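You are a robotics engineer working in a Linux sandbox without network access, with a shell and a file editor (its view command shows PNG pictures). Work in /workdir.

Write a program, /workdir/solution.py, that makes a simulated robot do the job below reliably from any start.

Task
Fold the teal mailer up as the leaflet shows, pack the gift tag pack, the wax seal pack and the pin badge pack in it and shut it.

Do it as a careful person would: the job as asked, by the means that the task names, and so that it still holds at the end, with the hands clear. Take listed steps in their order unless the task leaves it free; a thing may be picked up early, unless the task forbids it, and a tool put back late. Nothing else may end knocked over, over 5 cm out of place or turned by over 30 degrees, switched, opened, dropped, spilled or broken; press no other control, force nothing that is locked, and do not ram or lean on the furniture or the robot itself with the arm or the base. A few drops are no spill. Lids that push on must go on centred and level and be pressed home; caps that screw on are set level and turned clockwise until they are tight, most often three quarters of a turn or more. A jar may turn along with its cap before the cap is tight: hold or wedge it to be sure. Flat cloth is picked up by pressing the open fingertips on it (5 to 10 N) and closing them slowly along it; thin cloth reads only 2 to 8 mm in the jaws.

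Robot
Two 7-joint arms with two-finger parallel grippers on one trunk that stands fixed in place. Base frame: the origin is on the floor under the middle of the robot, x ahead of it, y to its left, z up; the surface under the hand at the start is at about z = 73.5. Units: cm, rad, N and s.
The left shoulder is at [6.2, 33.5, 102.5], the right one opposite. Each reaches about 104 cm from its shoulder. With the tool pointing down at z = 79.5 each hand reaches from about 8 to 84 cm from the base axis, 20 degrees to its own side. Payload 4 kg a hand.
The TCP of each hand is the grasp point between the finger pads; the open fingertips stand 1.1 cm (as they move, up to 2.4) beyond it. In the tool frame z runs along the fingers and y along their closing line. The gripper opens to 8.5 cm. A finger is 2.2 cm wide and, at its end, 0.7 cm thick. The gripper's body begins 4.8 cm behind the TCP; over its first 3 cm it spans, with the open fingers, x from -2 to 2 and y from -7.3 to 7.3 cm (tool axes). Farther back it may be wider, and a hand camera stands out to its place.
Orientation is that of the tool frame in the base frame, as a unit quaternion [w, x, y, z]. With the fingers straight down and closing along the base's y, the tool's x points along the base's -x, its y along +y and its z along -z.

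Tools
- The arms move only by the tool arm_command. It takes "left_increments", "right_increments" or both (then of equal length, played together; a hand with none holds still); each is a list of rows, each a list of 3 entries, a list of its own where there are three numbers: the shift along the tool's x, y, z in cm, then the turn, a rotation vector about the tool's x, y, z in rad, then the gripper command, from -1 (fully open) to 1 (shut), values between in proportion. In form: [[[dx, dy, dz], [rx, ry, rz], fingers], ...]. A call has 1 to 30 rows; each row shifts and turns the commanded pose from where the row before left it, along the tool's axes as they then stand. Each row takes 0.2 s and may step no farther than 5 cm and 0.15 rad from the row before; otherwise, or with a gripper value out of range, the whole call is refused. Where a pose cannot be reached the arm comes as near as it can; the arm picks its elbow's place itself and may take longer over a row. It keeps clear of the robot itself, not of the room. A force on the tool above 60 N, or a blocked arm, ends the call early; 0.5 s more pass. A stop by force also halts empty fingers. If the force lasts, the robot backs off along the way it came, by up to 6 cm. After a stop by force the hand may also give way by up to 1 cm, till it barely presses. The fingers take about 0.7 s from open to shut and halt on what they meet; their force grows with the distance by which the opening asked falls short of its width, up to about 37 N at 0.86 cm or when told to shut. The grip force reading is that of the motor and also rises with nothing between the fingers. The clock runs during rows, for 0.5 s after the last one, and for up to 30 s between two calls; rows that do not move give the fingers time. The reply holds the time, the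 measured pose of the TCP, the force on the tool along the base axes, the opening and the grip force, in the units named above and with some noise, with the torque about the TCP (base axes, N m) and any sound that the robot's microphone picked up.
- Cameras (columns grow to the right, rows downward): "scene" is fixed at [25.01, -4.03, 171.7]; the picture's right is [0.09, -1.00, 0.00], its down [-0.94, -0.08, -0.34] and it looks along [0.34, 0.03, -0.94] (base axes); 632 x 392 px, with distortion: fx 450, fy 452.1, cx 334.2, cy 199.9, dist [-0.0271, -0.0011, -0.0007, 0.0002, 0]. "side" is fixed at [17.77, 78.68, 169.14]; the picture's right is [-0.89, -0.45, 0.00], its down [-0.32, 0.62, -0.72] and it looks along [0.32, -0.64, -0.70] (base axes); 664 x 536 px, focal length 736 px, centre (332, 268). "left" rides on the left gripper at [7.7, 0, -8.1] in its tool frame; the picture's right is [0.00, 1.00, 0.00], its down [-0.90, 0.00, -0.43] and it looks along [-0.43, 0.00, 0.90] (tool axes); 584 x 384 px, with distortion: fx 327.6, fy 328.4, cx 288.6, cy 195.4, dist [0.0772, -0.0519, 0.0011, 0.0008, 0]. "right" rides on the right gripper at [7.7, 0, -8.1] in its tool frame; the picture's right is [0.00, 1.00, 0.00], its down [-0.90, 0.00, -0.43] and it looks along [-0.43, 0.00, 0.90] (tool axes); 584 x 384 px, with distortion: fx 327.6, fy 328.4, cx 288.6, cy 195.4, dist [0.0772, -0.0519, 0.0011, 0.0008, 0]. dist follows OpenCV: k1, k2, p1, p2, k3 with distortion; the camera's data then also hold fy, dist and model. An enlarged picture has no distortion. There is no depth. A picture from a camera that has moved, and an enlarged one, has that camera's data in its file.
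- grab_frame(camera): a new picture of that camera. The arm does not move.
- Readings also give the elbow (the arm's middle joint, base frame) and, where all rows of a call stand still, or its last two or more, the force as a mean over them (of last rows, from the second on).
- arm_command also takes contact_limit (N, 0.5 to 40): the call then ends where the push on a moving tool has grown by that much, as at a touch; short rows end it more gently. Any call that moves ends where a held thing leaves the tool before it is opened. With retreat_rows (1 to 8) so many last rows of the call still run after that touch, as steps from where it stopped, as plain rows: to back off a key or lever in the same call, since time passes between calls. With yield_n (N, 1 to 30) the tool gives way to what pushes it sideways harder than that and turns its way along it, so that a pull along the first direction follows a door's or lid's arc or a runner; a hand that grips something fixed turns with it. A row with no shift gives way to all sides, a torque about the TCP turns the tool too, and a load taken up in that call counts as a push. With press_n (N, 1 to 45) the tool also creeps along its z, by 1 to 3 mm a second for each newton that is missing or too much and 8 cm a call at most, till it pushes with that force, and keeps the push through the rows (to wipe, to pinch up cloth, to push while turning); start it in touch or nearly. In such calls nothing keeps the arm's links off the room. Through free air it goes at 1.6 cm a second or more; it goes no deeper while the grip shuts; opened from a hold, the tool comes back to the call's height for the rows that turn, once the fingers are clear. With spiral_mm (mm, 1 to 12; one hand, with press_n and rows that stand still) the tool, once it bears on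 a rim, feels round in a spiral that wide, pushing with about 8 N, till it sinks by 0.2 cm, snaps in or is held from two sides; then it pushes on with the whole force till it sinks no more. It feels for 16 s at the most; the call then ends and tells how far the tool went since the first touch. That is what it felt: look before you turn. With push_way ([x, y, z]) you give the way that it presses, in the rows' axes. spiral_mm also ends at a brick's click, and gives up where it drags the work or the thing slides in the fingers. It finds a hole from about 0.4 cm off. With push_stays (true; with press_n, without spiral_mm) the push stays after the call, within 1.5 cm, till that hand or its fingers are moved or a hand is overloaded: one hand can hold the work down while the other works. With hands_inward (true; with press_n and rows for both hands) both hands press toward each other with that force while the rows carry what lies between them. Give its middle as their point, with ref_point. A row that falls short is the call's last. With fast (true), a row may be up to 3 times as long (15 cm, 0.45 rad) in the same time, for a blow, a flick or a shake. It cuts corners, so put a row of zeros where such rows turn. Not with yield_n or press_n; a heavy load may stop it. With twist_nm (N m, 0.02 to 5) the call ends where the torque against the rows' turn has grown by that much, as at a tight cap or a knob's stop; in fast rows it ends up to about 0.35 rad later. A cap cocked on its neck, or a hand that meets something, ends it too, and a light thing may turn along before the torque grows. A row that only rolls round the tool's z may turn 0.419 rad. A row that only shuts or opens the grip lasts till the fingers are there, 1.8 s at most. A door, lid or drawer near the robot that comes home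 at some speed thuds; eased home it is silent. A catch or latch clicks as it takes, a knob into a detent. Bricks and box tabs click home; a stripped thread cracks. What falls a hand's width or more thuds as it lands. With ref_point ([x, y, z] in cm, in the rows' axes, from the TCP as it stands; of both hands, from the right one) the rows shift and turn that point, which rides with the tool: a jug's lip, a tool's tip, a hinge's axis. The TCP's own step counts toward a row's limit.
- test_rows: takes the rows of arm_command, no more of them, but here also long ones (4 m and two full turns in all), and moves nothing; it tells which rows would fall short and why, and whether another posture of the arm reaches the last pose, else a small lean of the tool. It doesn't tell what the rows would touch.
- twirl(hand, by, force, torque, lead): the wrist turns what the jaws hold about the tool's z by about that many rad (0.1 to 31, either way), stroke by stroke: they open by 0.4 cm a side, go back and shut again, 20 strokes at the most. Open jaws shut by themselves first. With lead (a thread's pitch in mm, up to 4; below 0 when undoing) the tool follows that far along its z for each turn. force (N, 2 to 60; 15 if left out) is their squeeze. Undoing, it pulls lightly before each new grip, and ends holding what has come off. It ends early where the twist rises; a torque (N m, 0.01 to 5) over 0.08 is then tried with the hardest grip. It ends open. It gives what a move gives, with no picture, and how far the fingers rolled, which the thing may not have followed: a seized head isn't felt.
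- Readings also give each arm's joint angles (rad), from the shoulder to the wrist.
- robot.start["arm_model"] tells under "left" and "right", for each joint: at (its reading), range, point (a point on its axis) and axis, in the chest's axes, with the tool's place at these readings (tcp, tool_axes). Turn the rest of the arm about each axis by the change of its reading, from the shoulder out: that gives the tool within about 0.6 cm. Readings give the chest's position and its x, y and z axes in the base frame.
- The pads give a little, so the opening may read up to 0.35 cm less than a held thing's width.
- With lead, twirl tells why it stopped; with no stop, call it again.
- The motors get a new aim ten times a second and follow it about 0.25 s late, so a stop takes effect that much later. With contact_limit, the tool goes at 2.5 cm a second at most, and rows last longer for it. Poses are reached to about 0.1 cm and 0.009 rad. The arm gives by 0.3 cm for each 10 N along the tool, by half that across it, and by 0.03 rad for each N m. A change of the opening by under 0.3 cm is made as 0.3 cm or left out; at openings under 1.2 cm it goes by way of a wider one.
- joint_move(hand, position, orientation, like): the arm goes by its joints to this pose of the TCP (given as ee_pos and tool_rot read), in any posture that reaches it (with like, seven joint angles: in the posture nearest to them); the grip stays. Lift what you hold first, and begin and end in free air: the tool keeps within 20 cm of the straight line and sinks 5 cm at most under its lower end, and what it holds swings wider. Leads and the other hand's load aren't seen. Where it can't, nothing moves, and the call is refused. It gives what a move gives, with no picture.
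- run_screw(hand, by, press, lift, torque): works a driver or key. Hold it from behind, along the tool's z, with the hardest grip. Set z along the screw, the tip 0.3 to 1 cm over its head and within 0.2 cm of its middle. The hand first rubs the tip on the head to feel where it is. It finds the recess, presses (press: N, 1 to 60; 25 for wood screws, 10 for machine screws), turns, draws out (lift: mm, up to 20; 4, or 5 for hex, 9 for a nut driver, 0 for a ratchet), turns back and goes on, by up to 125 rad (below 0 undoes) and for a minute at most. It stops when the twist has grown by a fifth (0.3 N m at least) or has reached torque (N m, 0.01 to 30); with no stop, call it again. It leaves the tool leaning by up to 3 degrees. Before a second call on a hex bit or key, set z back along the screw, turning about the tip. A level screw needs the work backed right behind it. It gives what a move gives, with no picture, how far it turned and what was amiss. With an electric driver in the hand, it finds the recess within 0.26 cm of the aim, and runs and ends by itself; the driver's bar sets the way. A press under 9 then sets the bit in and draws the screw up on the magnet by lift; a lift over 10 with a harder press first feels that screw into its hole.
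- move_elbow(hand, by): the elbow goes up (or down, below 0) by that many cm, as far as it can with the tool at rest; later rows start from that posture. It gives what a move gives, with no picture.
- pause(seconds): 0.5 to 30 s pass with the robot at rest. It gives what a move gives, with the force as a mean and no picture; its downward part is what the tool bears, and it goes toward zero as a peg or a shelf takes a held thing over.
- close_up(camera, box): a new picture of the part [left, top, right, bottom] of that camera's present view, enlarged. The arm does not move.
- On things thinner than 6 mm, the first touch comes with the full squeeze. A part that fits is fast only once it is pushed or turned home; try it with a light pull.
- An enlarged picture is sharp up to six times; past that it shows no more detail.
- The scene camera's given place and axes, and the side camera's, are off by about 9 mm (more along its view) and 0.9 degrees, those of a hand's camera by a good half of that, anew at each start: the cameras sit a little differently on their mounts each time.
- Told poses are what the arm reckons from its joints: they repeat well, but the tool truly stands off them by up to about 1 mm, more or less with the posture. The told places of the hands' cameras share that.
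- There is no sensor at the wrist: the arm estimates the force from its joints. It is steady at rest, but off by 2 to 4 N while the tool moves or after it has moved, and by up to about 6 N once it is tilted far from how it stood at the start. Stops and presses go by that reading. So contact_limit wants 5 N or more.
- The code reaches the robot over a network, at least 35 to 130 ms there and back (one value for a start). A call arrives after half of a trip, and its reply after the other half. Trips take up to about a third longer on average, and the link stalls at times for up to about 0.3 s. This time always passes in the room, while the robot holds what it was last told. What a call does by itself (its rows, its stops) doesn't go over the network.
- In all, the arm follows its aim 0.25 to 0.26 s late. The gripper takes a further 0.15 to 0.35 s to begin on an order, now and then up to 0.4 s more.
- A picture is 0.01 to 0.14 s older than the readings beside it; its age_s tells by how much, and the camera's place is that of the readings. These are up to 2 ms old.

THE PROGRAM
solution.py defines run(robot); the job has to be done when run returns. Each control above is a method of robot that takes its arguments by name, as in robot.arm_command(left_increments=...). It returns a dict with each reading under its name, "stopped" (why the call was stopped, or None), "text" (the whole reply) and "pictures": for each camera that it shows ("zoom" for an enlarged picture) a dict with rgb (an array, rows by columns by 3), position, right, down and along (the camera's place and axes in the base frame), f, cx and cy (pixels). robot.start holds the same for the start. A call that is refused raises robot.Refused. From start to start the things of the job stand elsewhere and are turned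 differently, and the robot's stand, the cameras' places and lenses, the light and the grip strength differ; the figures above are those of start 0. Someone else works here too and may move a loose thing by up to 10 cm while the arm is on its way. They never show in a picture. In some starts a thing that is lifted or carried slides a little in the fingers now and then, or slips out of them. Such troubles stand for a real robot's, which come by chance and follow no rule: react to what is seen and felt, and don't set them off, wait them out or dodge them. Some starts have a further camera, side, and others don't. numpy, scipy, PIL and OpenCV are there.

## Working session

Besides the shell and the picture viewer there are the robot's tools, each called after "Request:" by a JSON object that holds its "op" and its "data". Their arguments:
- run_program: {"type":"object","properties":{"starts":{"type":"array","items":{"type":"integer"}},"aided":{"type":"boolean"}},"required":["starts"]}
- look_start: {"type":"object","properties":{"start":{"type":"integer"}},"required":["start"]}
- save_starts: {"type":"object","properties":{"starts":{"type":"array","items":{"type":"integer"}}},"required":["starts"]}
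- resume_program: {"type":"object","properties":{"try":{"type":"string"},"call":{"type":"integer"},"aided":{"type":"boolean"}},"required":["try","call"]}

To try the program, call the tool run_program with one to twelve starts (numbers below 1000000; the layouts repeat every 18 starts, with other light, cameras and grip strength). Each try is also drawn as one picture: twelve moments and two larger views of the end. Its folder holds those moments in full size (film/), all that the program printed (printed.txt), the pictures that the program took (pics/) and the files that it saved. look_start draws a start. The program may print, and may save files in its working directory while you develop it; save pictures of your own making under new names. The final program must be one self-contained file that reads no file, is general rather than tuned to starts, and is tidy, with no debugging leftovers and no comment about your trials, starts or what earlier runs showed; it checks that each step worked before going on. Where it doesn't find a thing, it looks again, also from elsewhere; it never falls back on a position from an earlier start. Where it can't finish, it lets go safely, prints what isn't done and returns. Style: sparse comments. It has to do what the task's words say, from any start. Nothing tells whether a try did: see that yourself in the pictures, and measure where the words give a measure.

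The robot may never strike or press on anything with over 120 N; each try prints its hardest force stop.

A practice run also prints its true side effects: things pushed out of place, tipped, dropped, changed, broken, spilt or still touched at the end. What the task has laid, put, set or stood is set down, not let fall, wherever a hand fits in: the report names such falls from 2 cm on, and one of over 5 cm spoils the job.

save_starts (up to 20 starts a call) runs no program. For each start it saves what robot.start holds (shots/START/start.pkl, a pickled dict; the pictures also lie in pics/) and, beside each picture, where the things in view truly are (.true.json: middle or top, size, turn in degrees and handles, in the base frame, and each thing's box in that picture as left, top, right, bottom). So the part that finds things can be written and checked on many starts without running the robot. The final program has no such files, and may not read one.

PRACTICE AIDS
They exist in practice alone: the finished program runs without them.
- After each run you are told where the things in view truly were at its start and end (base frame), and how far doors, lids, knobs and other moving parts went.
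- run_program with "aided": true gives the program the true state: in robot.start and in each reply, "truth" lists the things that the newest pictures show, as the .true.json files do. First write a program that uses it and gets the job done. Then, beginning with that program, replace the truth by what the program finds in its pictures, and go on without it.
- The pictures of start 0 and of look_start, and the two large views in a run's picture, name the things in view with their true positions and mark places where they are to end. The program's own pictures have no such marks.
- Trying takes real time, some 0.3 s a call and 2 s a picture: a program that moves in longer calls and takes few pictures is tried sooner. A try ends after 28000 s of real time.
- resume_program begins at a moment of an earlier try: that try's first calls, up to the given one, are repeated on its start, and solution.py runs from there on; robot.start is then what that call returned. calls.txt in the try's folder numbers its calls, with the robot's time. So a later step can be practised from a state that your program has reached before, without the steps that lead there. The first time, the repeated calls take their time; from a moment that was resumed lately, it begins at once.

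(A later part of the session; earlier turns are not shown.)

```bash
cd /workdir && cat dev/see.py
```

```text
TABLE = 73.5
HALF_X, HALF_Y, EAR_Y, WING_Y = 5.9, 9.33, 9.0, 8.2
BACK, FRONT = 1, -1
WALL = {BACK: 'back wall', FRONT: 'front wall'}


def rectangle(x0, x1, y0, y1):
    return [(x0, y0), (x1, y0), (x1, y1), (x0, y1)]


def die_cut():
    """The flat mailer's panels, x toward the lid: name -> (parent, hinge point, hinge axis, outline)."""
    tuck = [(23.5, 7.72), (26.8, 7.72), (28, 7.4), (28.8, 6.6), (29.1, 5.4)]
    ear = [(6.22, 9), (6.22, 14), (6.6, 14.4), (10.4, 14.4), (11.7, 12), (11.92, 9)]
    wing = [(12.45, 8.2), (12.55, 9), (13, 10), (13.7, 10.95), (14.8, 11.9), (17.2, 13.52), (20.85, 13.55), (22.9, 8.2)]
    panels = {'base': (None, (0, 0), EZ, rectangle(-HALF_X, HALF_X, -HALF_Y, HALF_Y)),
              'front wall': ('base', (-HALF_X, 0), EY, rectangle(-12.12, -HALF_X, -EAR_Y, EAR_Y)),
              'back wall': ('base', (HALF_X, 0), -EY, rectangle(HALF_X, 12.21, -EAR_Y, EAR_Y)),
              'lid': ('back wall', (12.21, 0), -EY, rectangle(12.21, 23.5, -WING_Y, WING_Y)),
              'tuck': ('lid', (23.5, 0), -EY, tuck + [(x, -y) for x, y in tuck[::-1]])}
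    for s in HAND:
        for name, parent, y, outline in (
                (('ear', s, FRONT), 'front wall', EAR_Y, A(ear) * [-1, 1]),
                (('ear', s, BACK), 'back wall', EAR_Y, ear),
                (('wing', s), 'lid', WING_Y, wing),
                (('outer', s), 'base', HALF_Y, rectangle(-6, 6, HALF_Y, 15.62)),
                (('top', s), ('outer', s), 15.62, rectangle(-5.58, 5.58, 15.62, 16.31)),
                (('inner', s), ('top', s), 16.31, [(-5.55, 16.31), (-5.28, 22.27), (5.28, 22.27), (5.55, 16.31)])):
            panels[name] = parent, (0, s * y), s * EX, A(outline) * [1, s]
    return panels


def rim_points(outline, spacing):
    """Points along a convex outline and their outward normals."""
    corners = np.c_[outline, np.zeros(len(outline))]
    for a, b in zip(corners, np.roll(corners, -1, 0)):
        n = max(1, round(np.linalg.norm(b - a) / spacing))
        normal = unit(np.cross(b - a, EZ))
        for f in (np.arange(n) + 0.5) / n:
            yield a + f * (b - a), normal * np.sign(normal @ (a - corners.mean(0)))


class Card:
    """The mailer as hinged panels. Its state is x, y and the angle of each panel, the base's being the heading."""

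    def __init__(self):
        panels = die_cut()
        self.names = list(panels)
        parents, pivots, axes, self.outlines = zip(*panels.values())
        self.parent = [self.names.index(p) if p else None for p in parents]
        self.pivot, self.axis = np.c_[pivots, np.zeros(len(panels))], A(axes)
        self.carries = np.eye(len(panels), dtype=bool)
        for i in range(1, len(panels)):
            self.carries[:, i] |= self.carries[:, self.parent[i]]
        rim = [(i, p, n) for i, outline in enumerate(self.outlines) for p, n in rim_points(outline, 1.1)]
        rim += [(0, p * [k, s, 1], -n * [k, s, 1]) for k in WALL for s in HAND
                for p, n in rim_points(rectangle(1.85, 4.25, 8.4, 8.87), 1.1)]
        self.owner, self.point, self.normal = map(A, zip(*rim))
        sides = [[(*n[:2], -n @ p) for p, n in rim_points(outline, np.inf)] for outline in self.outlines]
        self.sides = A([(side * 4)[:10] for side in sides])
        self.cut = (self.beyond(self.point[None] + 0.1 * self.normal) > 0).all(0) | (self.beyond(self.point[None])[0] < -0.1)
        grid = np.mgrid[-12:30:2.4, -21.6:22:2.4, 0:1].reshape(3, -1).T
        self.face_owner, inside = np.nonzero(self.beyond(grid[None]) < 0)
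        self.face = grid[inside]

    def beyond(self, points):
        """How far points, given in the flat sheet, lie outside each panel."""
        return (points[..., :2] @ self.sides[:, :, :2].transpose(0, 2, 1) + self.sides[:, None, :, 2]).max(2)

    def place(self, state):
        R = Rotation.from_rotvec(self.axis * np.radians(state[2:, None])).as_matrix()
        t = self.pivot - np.einsum('nij,nj->ni', R, self.pivot)
        t[0] += [state[0], state[1], TABLE + 0.15]
        for i, p in enumerate(self.parent[1:], 1):
            R[i], t[i] = R[p] @ R[i], R[p] @ t[i] + t[p]
        return R, t

    def faces(self, state):
        R, t = self.place(state)
        return np.einsum('nij,nj->ni', R[self.face_owner], self.face) + t[self.face_owner]

    def edges(self, state, view, among=True):
        """The rim points at which the view should show teal ending: panel, place, and the way out of the teal."""
        R, t = self.place(state)
        eye, M = view.eye(), R[self.owner]
        P = np.einsum('nij,nj->ni', M, self.point) + t[self.owner]
        out, up = np.einsum('nij,nj->ni', M, self.normal), M[:, :, 2]
        depth = np.linalg.norm(P - eye, axis=1)
        ray = (P - eye) / depth[:, None]
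        facing = -(ray * up).sum(1)
        P += 0.15 * up * np.sign(facing)[:, None]
        across = np.cross(ray, np.cross(up, out))
        across *= (np.sign((across * out).sum(1)) / np.linalg.norm(across, axis=1))[:, None]
        keep = np.flatnonzero(among & (abs(facing) > 0.12) & view.sees(P))
        owner, P, across, depth = self.owner[keep], P[keep], across[keep], depth[keep]

        def hits(points, margin):
            e, q = np.einsum('nji,nj->ni', R, eye - t)[:, None], (points - t[:, None]) @ R
            at = e[..., 2] / (e[..., 2] - q[..., 2] + 1e-9)
            hit = (self.beyond(e + at[..., None] * (q - e)) < margin) & (at > 0)
            hit[owner, np.arange(len(owner))] = False
            return np.where(hit, (at - 1) * depth, np.inf).min(0)

        brown = self.cut[keep] & (-(ray * out).sum(1)[keep] * 0.3 * view.f / depth > 2)
        good = (hits(P, 0.15) > -0.1) & (brown | np.isinf(hits(P + 0.3 * across, 0.1)))
        return owner[good], P[good], across[good]

    def motion(self, state, owner, P, across):
        """How fast the points move along `across` with each number of the state."""
        R, t = self.place(state)
        axes, pivots = np.einsum('nij,nj->ni', R, self.axis), np.einsum('nij,nj->ni', R, self.pivot) + t
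        spin = (np.cross(P[:, None] - pivots, across[:, None]) * axes).sum(2)
        return np.c_[across[:, :2], np.radians(spin) * self.carries[:, owner].T]


class View:
    """A picture. `error` holds its camera's shift and turn on the mount; `balls` stand for the robot."""

    def __init__(self, picture, mount, error, balls):
        self.rgb, self.error, self.balls = np.float32(picture['rgb']), error, balls
        self.place, self.axes = A(picture['position']), A([picture[k] for k in ('right', 'down', 'along')])
        self.mount = self.axes if mount is None else mount
        self.f, self.centre = picture['f'], A([picture['cx'], picture['cy']])
        self.focal = A([self.f, picture.get('fy') or self.f])
        self.dist = np.zeros(5) if picture.get('dist') is None else picture['dist']
        r, g, b = cv2.split(cv2.GaussianBlur(self.rgb, (0, 0), 0.6))
        cool = np.minimum(g, 1.15 * b)
        self.teal = (cool - r) / (cool + r + 10) - 0.1

    def eye(self):
        return self.place + self.error[:3] @ self.mount

    def pixels(self, P):
        axes = Rotation.from_rotvec(np.radians(self.error[3:]) @ self.mount).apply(self.axes)
        x, y, z = np.moveaxis((P - self.eye()) @ axes.T, -1, 0)
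        x, y = x / np.maximum(z, 1e-3), y / np.maximum(z, 1e-3)
        k1, k2, p1, p2, k3 = self.dist
        r = x * x + y * y
        bend = np.minimum(r, 1.5)
        gain = 1 + bend * (k1 + bend * (k2 + bend * k3))
        u = x * gain + 2 * p1 * x * y + p2 * (bend + 2 * x * x)
        v = y * gain + 2 * p2 * x * y + p1 * (bend + 2 * y * y)
        return np.float32(np.where((r < 2)[..., None], np.stack([u, v], -1) * self.focal + self.centre, -99))

    def sample(self, image, P, outside=0):
        return cv2.remap(image, self.pixels(P), None, cv2.INTER_LINEAR, borderValue=outside)

    def sees(self, P):
        uv, ray = self.pixels(P), P - self.eye()
        depth = np.linalg.norm(ray, axis=-1, keepdims=True)
        centres = self.balls[:, :3] - self.eye()
        along = ray / depth @ centres.T
        hidden = (along > 0) & (along < depth) & ((centres ** 2).sum(1) - along ** 2 < self.balls[:, 3] ** 2)
        return ((uv > 4) & (uv < A(self.teal.shape[::-1]) - 5)).all(-1) & ~hidden.any(-1)

    def offsets(self, P, across, reach):
        """How far along `across` the teal really ends; NaN where it doesn't within `reach`."""
        if not len(P):
            return np.zeros(0)
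        steps = np.linspace(-reach, reach, 2 * int(6 + 8 * reach) + 1)
        teal = self.sample(self.teal, P[:, None] + steps[:, None] * across[:, None], np.nan)
        a, b = teal[:, :-1], teal[:, 1:]
        found = np.where((a > 0) & (b <= 0), steps[:-1] + (steps[1] - steps[0]) * a / (a - b + 1e-9), np.inf)
        found = found[np.arange(len(P)), abs(found).argmin(1)]
        return np.where(np.isfinite(found), found, np.nan)

    def evidence(self):
        """+1 where the picture shows teal, -1 where it shows something else, 0 where the robot is in the way."""
        image = np.sign(self.teal)
        for *centre, radius in self.balls:
            ray = unit(centre - self.eye())
            a = unit(np.cross(ray, self.axes[1]))
            ring = centre + radius * (np.outer(cos(ROUND), a) + np.outer(sin(ROUND), np.cross(ray, a)))
            uv = self.pixels(ring)
            if (uv != -99).all(1).sum() > 2:
                cv2.fillConvexPoly(image, np.int32(uv[(uv != -99).all(1)]), 0)
        return np.where(self.teal > 0, np.float32(1), image)


ROUND = np.arange(0, 360, 30)
CARD = Card()


def robot_balls(hands):
    balls = []
    for s in HAND:
        (p, M), half = hands.pose(s), hands.width(s) / 2
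        tip = tip_length(2 * half)
        fingers = [(0, k * y, z, r) for k in (1, -1) for y, z, r in (
            (half + 0.3, tip - 0.7, 1.3), (half + 0.5, tip - 2.4, 1.4), (half + 1.4, tip - 4.4, 2), (2.6 + half / 2, -5, 2.4))]
        body = [(0, 0, -6.5, 2.6), (0, 0, -11, 5), (8.5, 0, -11, 2.8), (2, 0, -18, 6.5), (0, 0, -25, 6)]
        balls += [(*(p + M @ ball[:3]), ball[3]) for ball in fingers + body]
        wrist, elbow = p - 31 * M[:, 2], A(hands.last[HAND[s] + '_elbow'])
        balls += [(*q, 7.5) for q in (*np.linspace(wrist, elbow, 7), *np.linspace(elbow, [6, s * 33.5, 102.5], 7))]
    return A(balls)


def search(state, views, span, step, turns):
    """The best place for the mailer, as it is folded, on a grid round its last place."""
    shifts = np.mgrid[-span:span + 0.01:step, -span:span + 0.01:step, 0:1].reshape(3, -1).T
    images, best = [view.evidence() for view in views], (-np.inf, state)
    for by in turns:
        turned = state + by * np.eye(len(state))[2]
        P = CARD.faces(turned)[::2] + shifts[:, None]
        score = sum(view.sample(image, P).sum(1) for view, image in zip(views, images))
        if score.max() > best[0]:
            turned[:2] += shifts[score.argmax(), :2]
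            best = score.max(), turned
    return best[1]


def fit(guess, spread, views, reaches, among=True, cameras=()):
    """Pulls the model's edges onto the pictured ones, also mending the `cameras` (pairs of error and spread).

    Returns the state, how far it may be off, and the share of edges that were found."""
    state, n = guess.copy(), len(guess)
    prior = np.concatenate([spread, *(s for _, s in cameras)]) ** -2.0
    for reach in reaches:
        info = np.diag(prior)
        pull = -prior * np.concatenate([state - guess, *(e for e, _ in cameras)])
        met = []
        for view in views:
            owner, P, across = CARD.edges(state, view, among)
            gap = view.offsets(P, across, reach)
            J = np.c_[(CARD.motion(state, owner, P, across), *(
                (error is view.error) * np.c_[-across @ view.mount.T, np.radians(np.cross(across, P - view.eye())) @ view.mount.T]
                for error, _ in cameras))]
            noise = 0.2 + np.linalg.norm(P - view.eye(), axis=1) / 200
            weight = np.nan_to_num(1 / (1 + (3 * gap / reach) ** 2) ** 2) / noise ** 2
            info += J.T * weight @ J
            pull += J.T @ (weight * np.nan_to_num(gap))
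            met += list(abs(gap) < 0.25)
        change = np.linalg.solve(info, pull)
        state += change[:n]
        for i, (error, _) in enumerate(cameras):
            error += change[n + 6 * i:n + 6 * i + 6]
    return state, np.sqrt(np.diag(np.linalg.inv(info)))[:n], np.sum(met) / (len(met) + 10)


def scan(state, views, panel, angles):
    """The angle at which most of the panel's edges, and of those it carries, are found."""
    def support(angle):
        trial = state.copy()
        trial[2 + panel] = angle
        gaps = [view.offsets(*CARD.edges(trial, view, CARD.carries[panel, CARD.owner])[1:], 0.6) for view in views]
        return np.nan_to_num(1 - abs(np.concatenate(gaps)), nan=-0.4).sum()

    return max(angles, key=support)


PACK_HEIGHT = 1.6
PACKS = {'gift tag pack': (8.8, 5.2, (0.5, -1, 0.5), 0.2),  # length, width, rim colour in log RGB, its usual strength
         'pin badge pack': (7.8, 4.4, (0, 1, -1), 0.8),
         'wax seal pack': (7.0, 4.8, (1, -1, 0), 0.8)}


def spot_pack(view, name, centre, span, cell, step):
    """Looks for the pack's label inside its coloured rim. Returns how clear it is, and its frame."""
    length, width, colour, strength = PACKS[name]
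    n = int(span / cell)
    grid = np.mgrid[-n:n + 1, -n:n + 1, 0:1][..., 0].T * cell
    rgb = view.sample(view.rgb, centre + grid)
    red = rgb[..., 0]
    if not red.any():
        return 0, None
    tint = np.log(rgb + 12) @ np.float32(colour) / strength
    dark = np.clip(0.8 - red / np.percentile(red[red > 0], 70), 0, 1)
    layers = np.float32(np.dstack([tint, tint + 5 * dark]))
    strip, best = max(1, round(0.3 / cell)), (0, None)
    for yaw in range(0, 180, step):
        image = cv2.warpAffine(layers, cv2.getRotationMatrix2D((n, n), yaw, 1), red.shape, borderValue=(0, 9))
        sides = []
        for axis, far, long in ((1, length, width), (0, width, length)):
            rim, label = cv2.split(cv2.blur(image, (strip, int(0.75 * long / cell) | 1)[::2 * axis - 1]))
            sides += [np.roll(rim, k * round((far / 2 - 0.17) / cell), axis) - np.roll(label, k * round((far / 2 - 0.65) / cell), axis)
                      for k in (1, -1)]
        score = 0.75 * np.min(sides, 0) + 0.25 * np.minimum(sides, 1).mean(0)
        if score.max() > best[0]:
            best = score.max(), Frame(Frame(centre, yaw).point(grid.reshape(-1, 3)[score.argmax()]) - PACK_HEIGHT * EZ, yaw)
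    return best


class Table:
    """Where the table top is bare or under the flat mailer, and where it ends."""
    CELL = 0.25
    XS, YS = np.arange(25, 95, CELL), np.arange(-70, 65, CELL)

    def __init__(self, views, state):
        self.grid = np.stack(np.meshgrid(self.XS, self.YS, [TABLE], indexing='ij'), -1)[:, :, 0]
        self.bare = np.zeros(self.grid.shape[:2], bool)
        blank = self.distance(self.blank(frame(state)))
        for view in views:
            rgb = view.sample(cv2.GaussianBlur(view.rgb, (0, 0), 1), self.grid)
            teal = view.sample(view.teal, self.grid) > 0
            r, g, b = np.moveaxis(np.log(rgb + 3), -1, 0)
            wood, card = (blank > 1) & (blank < 4) & (rgb[..., 0] > 0), (blank == 0) & teal
            if min(wood.sum(), card.sum()) > 500:
                wood &= g > np.percentile(g[wood], 30)
                yellow = (np.median((g - b)[wood]) + np.median((g - b)[card])) / 2
                self.bare |= (g - b > yellow) & (abs(r - g - np.median((r - g)[wood]) - 0.03) < 0.18) & (g > np.median(g[wood]) - 0.65)
        self.bare = cv2.medianBlur(np.uint8(self.bare), 5) > 0
        beside = (abs(self.YS - state[1]) < 28) & (blank > 1)
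        self.edge = self.XS[np.argmax((self.bare & beside).sum(1) > 0.5 * beside.sum(1))] - self.CELL / 2
        self.bare |= (blank < 1) & (self.grid[..., 0] > self.edge)

    def cover(self, outlines):
        image = np.zeros(self.bare.shape, np.uint8)
        for outline in outlines:
            cv2.fillConvexPoly(image, np.int32(np.round((outline[:, 1::-1] - [self.YS[0], self.XS[0]]) / self.CELL)), 1)
        return image > 0

    def blank(self, *frames):
        return self.cover(B.point(np.c_[outline, np.zeros(len(outline))]) for B in frames for outline in CARD.outlines)

    def pack(self, name, P):
        return self.cover([P.point(A(rectangle(-0.5, 0.5, -0.5, 0.5)) @ np.eye(2, 3) * [*PACKS[name][:2], 0])])

    def distance(self, mask):
        return cv2.distanceTransform(np.uint8(~mask), cv2.DIST_L2, 5) * self.CELL

    def stretch(self, y):
        """The ends of the free stretch along the front edge that holds `y`."""
        blocked = self.YS[self.bare[abs(self.XS - self.edge - 15) < 10].mean(0) < 0.6]
        return max(blocked[blocked < y], default=self.YS[0]), min(blocked[blocked > y], default=self.YS[-1])


def frame(state):
    return Frame([state[0], state[1], TABLE], state[2])
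```

```bash
cd /workdir && cat dev/moves.py
```

```text
LID, LID_LENGTH = A([6.2, 0, 6.46]), 11.29


def flank(s, deg):
    """Tool reaching in from the side, camera on top."""
    return lean(s * deg, 0, [0, -s, 1])


def lookout(B, s):
    return B([-1, s * 23, 18], flank(s, 50), 7)


def on_wall(k, angle, h, y, out=0.0):
    """The point `h` up the front or back wall and `out` off its outer face."""
    return A([k * (HALF_X + h * cos(angle) + out * sin(angle)), y, 0.15 + h * sin(angle) - out * cos(angle)])


def press(H, s, force, way=-EZ, rows=3, stay=True):
    H.go({s: [H.here(s)] * rows}, press_n=force, push_stays=stay, push_way=(H.cmd[s][1].T @ unit(way)).tolist())


def crease(H, s, way):
    press(H, s, 45, way, 15, False)
    press(H, s, 5, way, 7, False)


def rise(H, *hands):
    H.go({s: [H.here(s, [0, 0, 4])] for s in hands}, 4)


def pinched(H, s, what):
    if not 0.1 < H.width(s) < 1.5:
        raise Trouble(f'no hold of the {what}')


def drag(H, B, C):
    """Slides the mailer from B to C under the fingertips of both hands."""
    def spot(F, s, z):
        return F([-0.5, s * 14, z], lean())

    push = dict(press_n=12, push_way=[0, 0, 1])
    H.go({s: [spot(B, s, 12), spot(B, s, 3)] for s in HAND}, 4)
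    H.go({s: [spot(B, s, 0.5)] for s in HAND}, 1.3)
    H.go({s: [H.here(s)] * 4 for s in HAND}, **push)
    frames = [between(B, C, f) for f in (0.25, 0.5, 0.75, 1, 1, 1)]
    height = {s: H.tip(s)[2] - TABLE for s in HAND}
    H.go({s: [spot(F, s, height[s]) for F in frames] for s in HAND}, 1.2, **push)
    rise(H, *HAND)
    H.go({s: [C([3, s * 17, 19], lean(), 7)] for s in HAND}, 4)


def hold_side(H, B, s, tilt=0):
    """Pins the mailer down by a side flap; its base may stand up by `tilt` about the back crease."""
    M = flank(s, 40)
    arc = [B([HALF_X + 3.75 - 9.05 * cos(a), s * 17.6, 9.05 * sin(a) + 1], M, 7.5) for a in np.linspace(tilt + 12, 0, 4)]
    H.go({s: [B([1.6, s * 17.6, 11], M, 7.5)] + arc})
    press(H, s, 35)


def ramp(B, y, edge, up):
    """Pose of a shut hand that carries a card's edge `up` above its fingertips."""
    M = lean(0, 25)
    return B(A([edge[0], y, edge[2]]) + M @ A([1.1, 0, up]), M)


def under_front(B, y):
    """The way down past the overhanging front edge."""
    return [ramp(B, y, [-14.7, 0, 3], 3), ramp(B, y, [-13.2, 0, -1.2], 3)]


def lift_base(H, B):
    """Starts the back crease: holds the back wall down and swings the base up by its overhanging front."""
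    M = flank(LEFT, 55)
    H.go({LEFT: [B([8, 12, 18], lean(20, 0, [-0.5, -1, 0])), B([11, 6.5, 10], M)], RIGHT: [ramp(B, -3, [-13, 0, 15], 3)]}, 4.5)
    H.go({LEFT: [B([11, 6.5, 3], M), B([11, 6.5, 1.2], M)]}, 4)
    press(H, LEFT, 25)
    arc = [ramp(B, 1, [HALF_X - (18.5 - b * b / 7000) * cos(b), 0, 18.3 * sin(b)], 3) for b in range(0, 89, 8)]
    H.go({RIGHT: under_front(B, 0) + arc})
    H.go({RIGHT: arc[-2:3:-2] + [ramp(B, -2, [-14, 0, 12], 3), ramp(B, -6, [-12.5, 0, 20], 3)]}, 4)
    rise(H, LEFT)
    H.go({LEFT: [B([12, 14, 8], M), B([15, 21, 7], flank(LEFT, 66))],
          RIGHT: [B([-6, -16, 18], lean(-20, 0, [-0.3, 1, 0]), 3), B([1.6, -17.6, 11], flank(RIGHT, 40), 7.5)]}, 4.5)


def back_wall(H, B):
    """Reaches under the half-raised back wall and folds it far over, so that it springs back to upright."""
    def at(angle, h, y, out, tilt, yaw):
        return B(on_wall(BACK, angle, h, y, out), turn(EZ, -yaw) @ flank(LEFT, tilt))

    under = [at(28, 11, 19, 2.8, 66, 0), at(28, 11, 11.5, 2.8, 66, 0), at(42, 10, 10.5, 2, 68, 8), at(55, 8.2, 8.8, 1.5, 70, 16)]
    over = [at(70, 6.2, 7.6, 1.2, 70, 28), at(85, 5.6, 7.3, 1, 68, 36), at(100, 5.4, 7, 1, 60, 34), at(116, 5.5, 6.3, 1, 50, 24),
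            at(130, 5.6, 5.4, 1.1, 41, 12), at(142, 5.7, 4.8, 1.1, 34, 0)]
    H.go({LEFT: [B([15, 21, 7], flank(LEFT, 66))] + under + over})
    crease(H, LEFT, B.M @ [-0.2, 0, -1])
    H.go({LEFT: over[::-1] + [at(62, 6, 9, 2.5, 58, 14), at(62, 6.5, 19, 3, 58, 0)]})
    H.go({LEFT: [lookout(B, LEFT)]}, 4.5)


def on_front(B, angle, h):
    return ramp(B, -4, on_wall(FRONT, angle, h, 0, 0.15), 0)


def raise_front(H, B):
    H.go({LEFT: [B([-10, 10, 14], lean(15, 15, [-0.8, -1, 0])), ramp(B, -4, [-15, 0, 7], 3)]}, 4.5)
    arc = [ramp(B, -4, on_wall(FRONT, a, 6.7, 0, 0.15), 3) for a in (0, 15, 30, 45, 60)]
    H.go({LEFT: under_front(B, -4) + arc + [on_front(B, 75, 4.2)]})


def crease_front(H, B):
    arc = [on_front(B, a, h) for a, h in ((90, 4.4), (105, 4.6), (122, 4.9), (138, 5.2))]
    H.go({LEFT: arc})
    crease(H, LEFT, B.M @ [0.15, 0, -1])
    H.go({LEFT: arc[::-1] + [on_front(B, 75, 4.2), ramp(B, -4, [-11, 0, 5], 0), ramp(B, -4, [-12, 0, 10], 0)]})
    H.go({LEFT: [B([-11, 10, 14], lean(15, 10, [-1, -1, 0])), lookout(B, LEFT)]}, 4.5)


def flap_poses(B, s, k, hinge, M):
    """Poses for folding a flap that is hinged upright at `hinge` toward the box's middle.

    The working fingertip stands `u` inside the flap's wall and `v` beyond the hinge;
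    the other finger keeps `gap` outside the wall."""
    across = M[:, 1] * np.sign(M[0, 1]) * k

    def at(u, v, gap=None):
        tip = A(hinge) + [-k * u, s * (v + 1.1 * abs(M[1, 0])), 0]
        width = 1.3 if gap is None else (u + 0.15 + gap) * abs(across[0]) + max(-v, 0) * abs(across[1])
        return B(tip + across * width / 2, M, width)

    fold = [at(3.3 * sin(a) - 0.3, 3.3 * cos(a), 2) for a in (15, 40, 65, 90, 112)] + [at(2.6, -2.6, 1.5), at(1.9, -3.5, 0.5)]
    return at, fold, at(0.65, -3.5, 0.1)


def ear(H, B, s, k):
    """Folds the ear flat against its wall, from where it springs back to square."""
    if k == BACK:
        M = turn(EZ, s * 16) @ flank(s, 66)
        at, fold, flat = flap_poses(B, s, k, [6.2, s * EAR_Y, 3], M)
        near, start = B([6, s * 21, 10], flank(s, 55), 3), [at(-7, 7), at(-7, 1), at(-5.5, 1.2), at(-2.4, 2.8)]
    else:
        M = flank(s, 25)
        at, fold, flat = flap_poses(B, s, k, [-6.15, s * EAR_Y, 2.4], M)
        near, start = B([-7, s * 18, 11], flank(s, 35), 3), [at(-4.6, -4), at(-4.4, -1.5), at(-3.9, 0.8), at(-2.4, 2.6)]
    H.go({s: [near, (start[0][0] + 6 * EZ, M, 1.3)]}, 4.5)
    H.go({s: start + fold + [flat] * 3})
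    H.go({s: [at(2.8, -3.5, 1.5)] * 2 + [at(4, -1, 2), at(4.4, 2.5, 2), B([0, s * 18, 11], flank(s, 45), 7)]})


def front_grip(B, s, width=0.0, back=0.0):
    M = flank(s, 30)
    return B(A([-HALF_X, s * 3.8, 3]) - M[:, 2] * back, M, width)


def hold_front(H, B, s):
    H.go({s: [B([-3, s * 13, 14], flank(s, 28), 5), front_grip(B, s, 5, 7)]}, 4)
    H.go({s: [front_grip(B, s, 5)] + [front_grip(B, s)] * 3})
    pinched(H, s, 'front wall')


def free_front(H, B, s):
    H.go({s: [front_grip(B, s, 3)] * 3 + [front_grip(B, s, 3, 7), lookout(B, s)]}, 4)


def swung(D, s, edge):
    """The place at which the corner of a side flap sticks out over the table's edge."""
    return Frame([edge + 4.7, *D.o[1:]], s * 11)


def curl_side(H, B, D, s, edge):
    """Swings the side flap out over the table's edge, picks it up there and bends it over. Ends with the box at D."""
    C, M = swung(D, s, edge), flank(s, 42)

    def at(F, x, y, z):
        N = turn(EZ, -F.yaw) @ M
        return F(A([x, s * y, z]) - N[:, 0] * 1.1, N)

    out = [between(B, C, f) for f in (0.5, 1)]
    H.go({s: [at(F, -4.5, 27.5, 7) for F in out], -s: [front_grip(F, -s) for F in out]}, 2.5)
    H.go({s: [at(C, -4.5, 24, 0.5), at(C, -4.5, 21.4, -2.3), at(C, -4.5, 20.8, -2.2)]})
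    way = [(between(D, C, f), x, HALF_Y + r * cos(a), r * sin(a)) for f, x, a, r in (
        (1, -4.5, 5, 11.5), (1, -4.3, 20, 11.2), (0.7, -3.8, 35, 10.9), (0.3, -3, 50, 10.7), (0, -2.2, 65, 10.5),
        (0, -1.4, 80, 10.3), (0, -0.7, 95, 10.1))]
    H.go({s: [at(*w) for w in way] + [at(D, 0, 5.8, 8.8), at(D, 0, 4.9, 7.8)], -s: [front_grip(w[0], -s) for w in way]})
    H.go({s: [at(D, 0, 6.5, 10), at(D, 0, 11, 12), D([0, s * 23, 13], M, 3), lookout(D, s)]}, 3.5)


def straddle_side(B, s, y, z, tilt, width):
    """Pose that straddles a side wall, given by the fingertip inside the box."""
    M = lean(s * tilt, 12)
    return B(A([0, s * y, z]) + M[:, 1] * s * width / 2, M, width)


def roll_side(H, B, s):
    """Raises the outer wall and rolls the inner wall over the ears."""
    def tips(inner, outer):
        d = A(inner) - outer
        return straddle_side(B, s, *inner, np.degrees(np.arctan2(d[1], -d[0])), np.hypot(*d))

    H.go({s: [B([0, s * 24, 11], lean(s * 35, 0, [-1, -s * 0.8, 0]), 3), straddle_side(B, s, 19, 8.2, 44, 8.4)]}, 4)
    H.go({s: [straddle_side(B, s, *w, 8.4) for w in ((14.5, 8.2, 44), (11.5, 8.6, 38), (9.4, 8.2, 30))]})
    for w in (((8, 7.8), (12.7, 4.6)), ((6.4, 7.6), (10.9, 4.5)), ((5.2, 7.2), (9.65, 4.2)), ((5.1, 5.8), (9.55, 3.6))):
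        H.go({s: [tips(*w)] * 2}, 1.5)


def lock_side(H, B, s):
    """Pushes the inner wall out and down till its two tabs have clicked into the slots."""
    before = H.clicks
    for w in ((5.5, 4, 8, 4.1), (6.1, 2.3, -3, 3.7), (7, 2.25, -8, 3.05), (7.8, 2.3, -8, 2.25), (8.3, 2.35, -8, 1.7)):
        H.go({s: [straddle_side(B, s, *w)] * 2})
    for z in (2.4, 1.3, 2.6, 1.2, 2.6, 1.1):
        if H.clicks < before + 2:
            H.go({s: [straddle_side(B, s, 8.6, z, -8, 1.26)] * 2}, 0.6)
    H.go({s: [straddle_side(B, s, 6.6, 2, 0, 5)] * 3 + [straddle_side(B, s, 6, 9, 0, 8)]})
    H.go({s: [B([-2, s * 18, 15], lean(s * 25, 5, [-1, -s, 0]), 7), lookout(B, s)]}, 4.5)
    return H.clicks >= before + 2


def lid_grip(B, s, wall, lid, width=0.0, back=0.0, down=0.0):
    """Pose that takes the lid across its wing, with the back wall and the lid at these angles to the table."""
    M = turn(EY, 90 - lid) @ flank(s, 60)
    return B(on_wall(BACK, wall, 6.3, s * 6) + [7.3 * cos(lid), 0, 7.3 * sin(lid) - down] - M[:, 2] * back, M, width)


def hold_lid(H, B, s, now, then, down):
    """Takes the lid, bears down on it and sets the back wall and the lid to new angles."""
    H.go({s: [lid_grip(B, s, *now, 7, 12)]}, 4)
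    H.go({s: [lid_grip(B, s, *now, 7)] + [lid_grip(B, s, *now)] * 3})
    pinched(H, s, 'lid')
    H.go({s: [lid_grip(B, s, *now, down=down)] * 2 + [lid_grip(B, s, *then, down=down)] * 2})


def free_lid(H, B, s, lid):
    H.go({s: [lid_grip(B, s, 88, lid, down=0.2)] + [lid_grip(B, s, 88, lid, 4.5)] * 3 + [lid_grip(B, s, 88, lid, 4.5, 12)]})


def tuck(H, B, s):
    M = flank(s, 60)

    def at(angle, out):
        return B(LID + [out * cos(angle) - 3.8 * sin(angle), s * 4, LID_LENGTH + 3.8 * cos(angle) + out * sin(angle)], M)

    H.go({s: [B([5, s * 19, 21], M), B([11, s * 13, 21], M), at(0, 4)]}, 4)
    H.go({s: [at(a, 1) for a in (0, 25, 50, 75, 100, 100)]})
    H.go({s: [at(75, 1.2), at(50, 2), B([5, s * 12, 24], M), B([3, s * 21, 21], M, 7)]})


def wing(H, B, s, hold):
    """Folds the wing flat onto the lid, squeezing both if it is to `hold` them. Returns the way out."""
    at, fold, flat = flap_poses(B, s, BACK, LID + [0, s * WING_Y, 5.6], flank(s, 60))
    H.go({s: [at(-1, 11), at(-5, 9), at(-5, 3), at(-2.4, 3.2)]}, 4)
    H.go({s: fold + [(*flat[:2], 0) if hold else flat] * 3})
    return [at(2.6, -3.5, 0.3)] * 2 + [at(3.8, -1.5, 0.3), at(4.2, 1, 0.3), at(4.2, 3, 1.5), at(4.2, 9, 2), lookout(B, s)]


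def backstop(H, B, s):
    M = lean(s * 38, -20)
    H.go({s: [B([9, s * 20, 13], lean(s * 45, -10, [-1, -s, 0])), B([12, s * 13, 9], M), B([11, s * 5, 5.5], M), B([7.9, s * 5, 5.2], M)]}, 4)


def shut(H, B, s):
    """Takes the lid's front corner between two fingers, steers the tuck flap in and presses the lid home."""
    def corner(lid):
        return A([6.9, -s * 4, 6.43]) + LID_LENGTH * A([-cos(lid), 0, sin(lid)])

    def by_rear(tip, forward, width):
        return B(tip - A([cos(forward), 0, sin(forward)]) * width / 2, lean(0, forward, -s * EY), width)

    def straddle(lid, fold, r, forward, slack=0.0):
        a = lid - fold
        front = A([-r * cos(a) + 0.15 * sin(a), 0, r * sin(a) + 0.15 * cos(a)])
        gap = min(8.4, (0.15 - front @ [sin(lid), 0, cos(lid)]) / sin(lid + forward) + slack)
        return by_rear(corner(lid) + front + A([cos(forward), 0, sin(forward)]) * gap, forward, gap)

    def on_lid(lid, forward):
        return by_rear(corner(lid) + [3.2 * cos(lid), 0, 0.15 - 3.2 * sin(lid)], forward, 4.6)

    p, M, width = straddle(92, 48, 4.2, 0, 5)
    H.go({s: [(p + B.M @ [0, s * 18, 5], B.M @ flank(s, 25), 8.4), (p + 3 * EZ, M, width)]}, 4)
    for w in ((92, 52, 4.2, 0, 5), (82, 70, 4.2, 0, 4), (69, 86, 4.2, 5, 2.5), (56, 100, 4, 14, 1), (44, 111, 3.7, 22, 0.2),
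              (33, 116, 3.4, 25), (23, 113, 3.1, 25)):
        H.go({s: [straddle(*w)] * 2}, 2)
    H.go({s: [on_lid(19, 10), on_lid(13, -6), on_lid(4, -10)]}, 1.5)
    press(H, s, 10, rows=6, stay=False)
    rise(H, s)
    H.go({s: [H.here(s, [0, s * 3, 8]), lookout(B, s)], -s: [H.here(-s, [2, -s * 3, 3]), B([8, -s * 20, 14], lean(-s * 45, -5, [-1, s, 0]), 3), lookout(B, -s)]})
```

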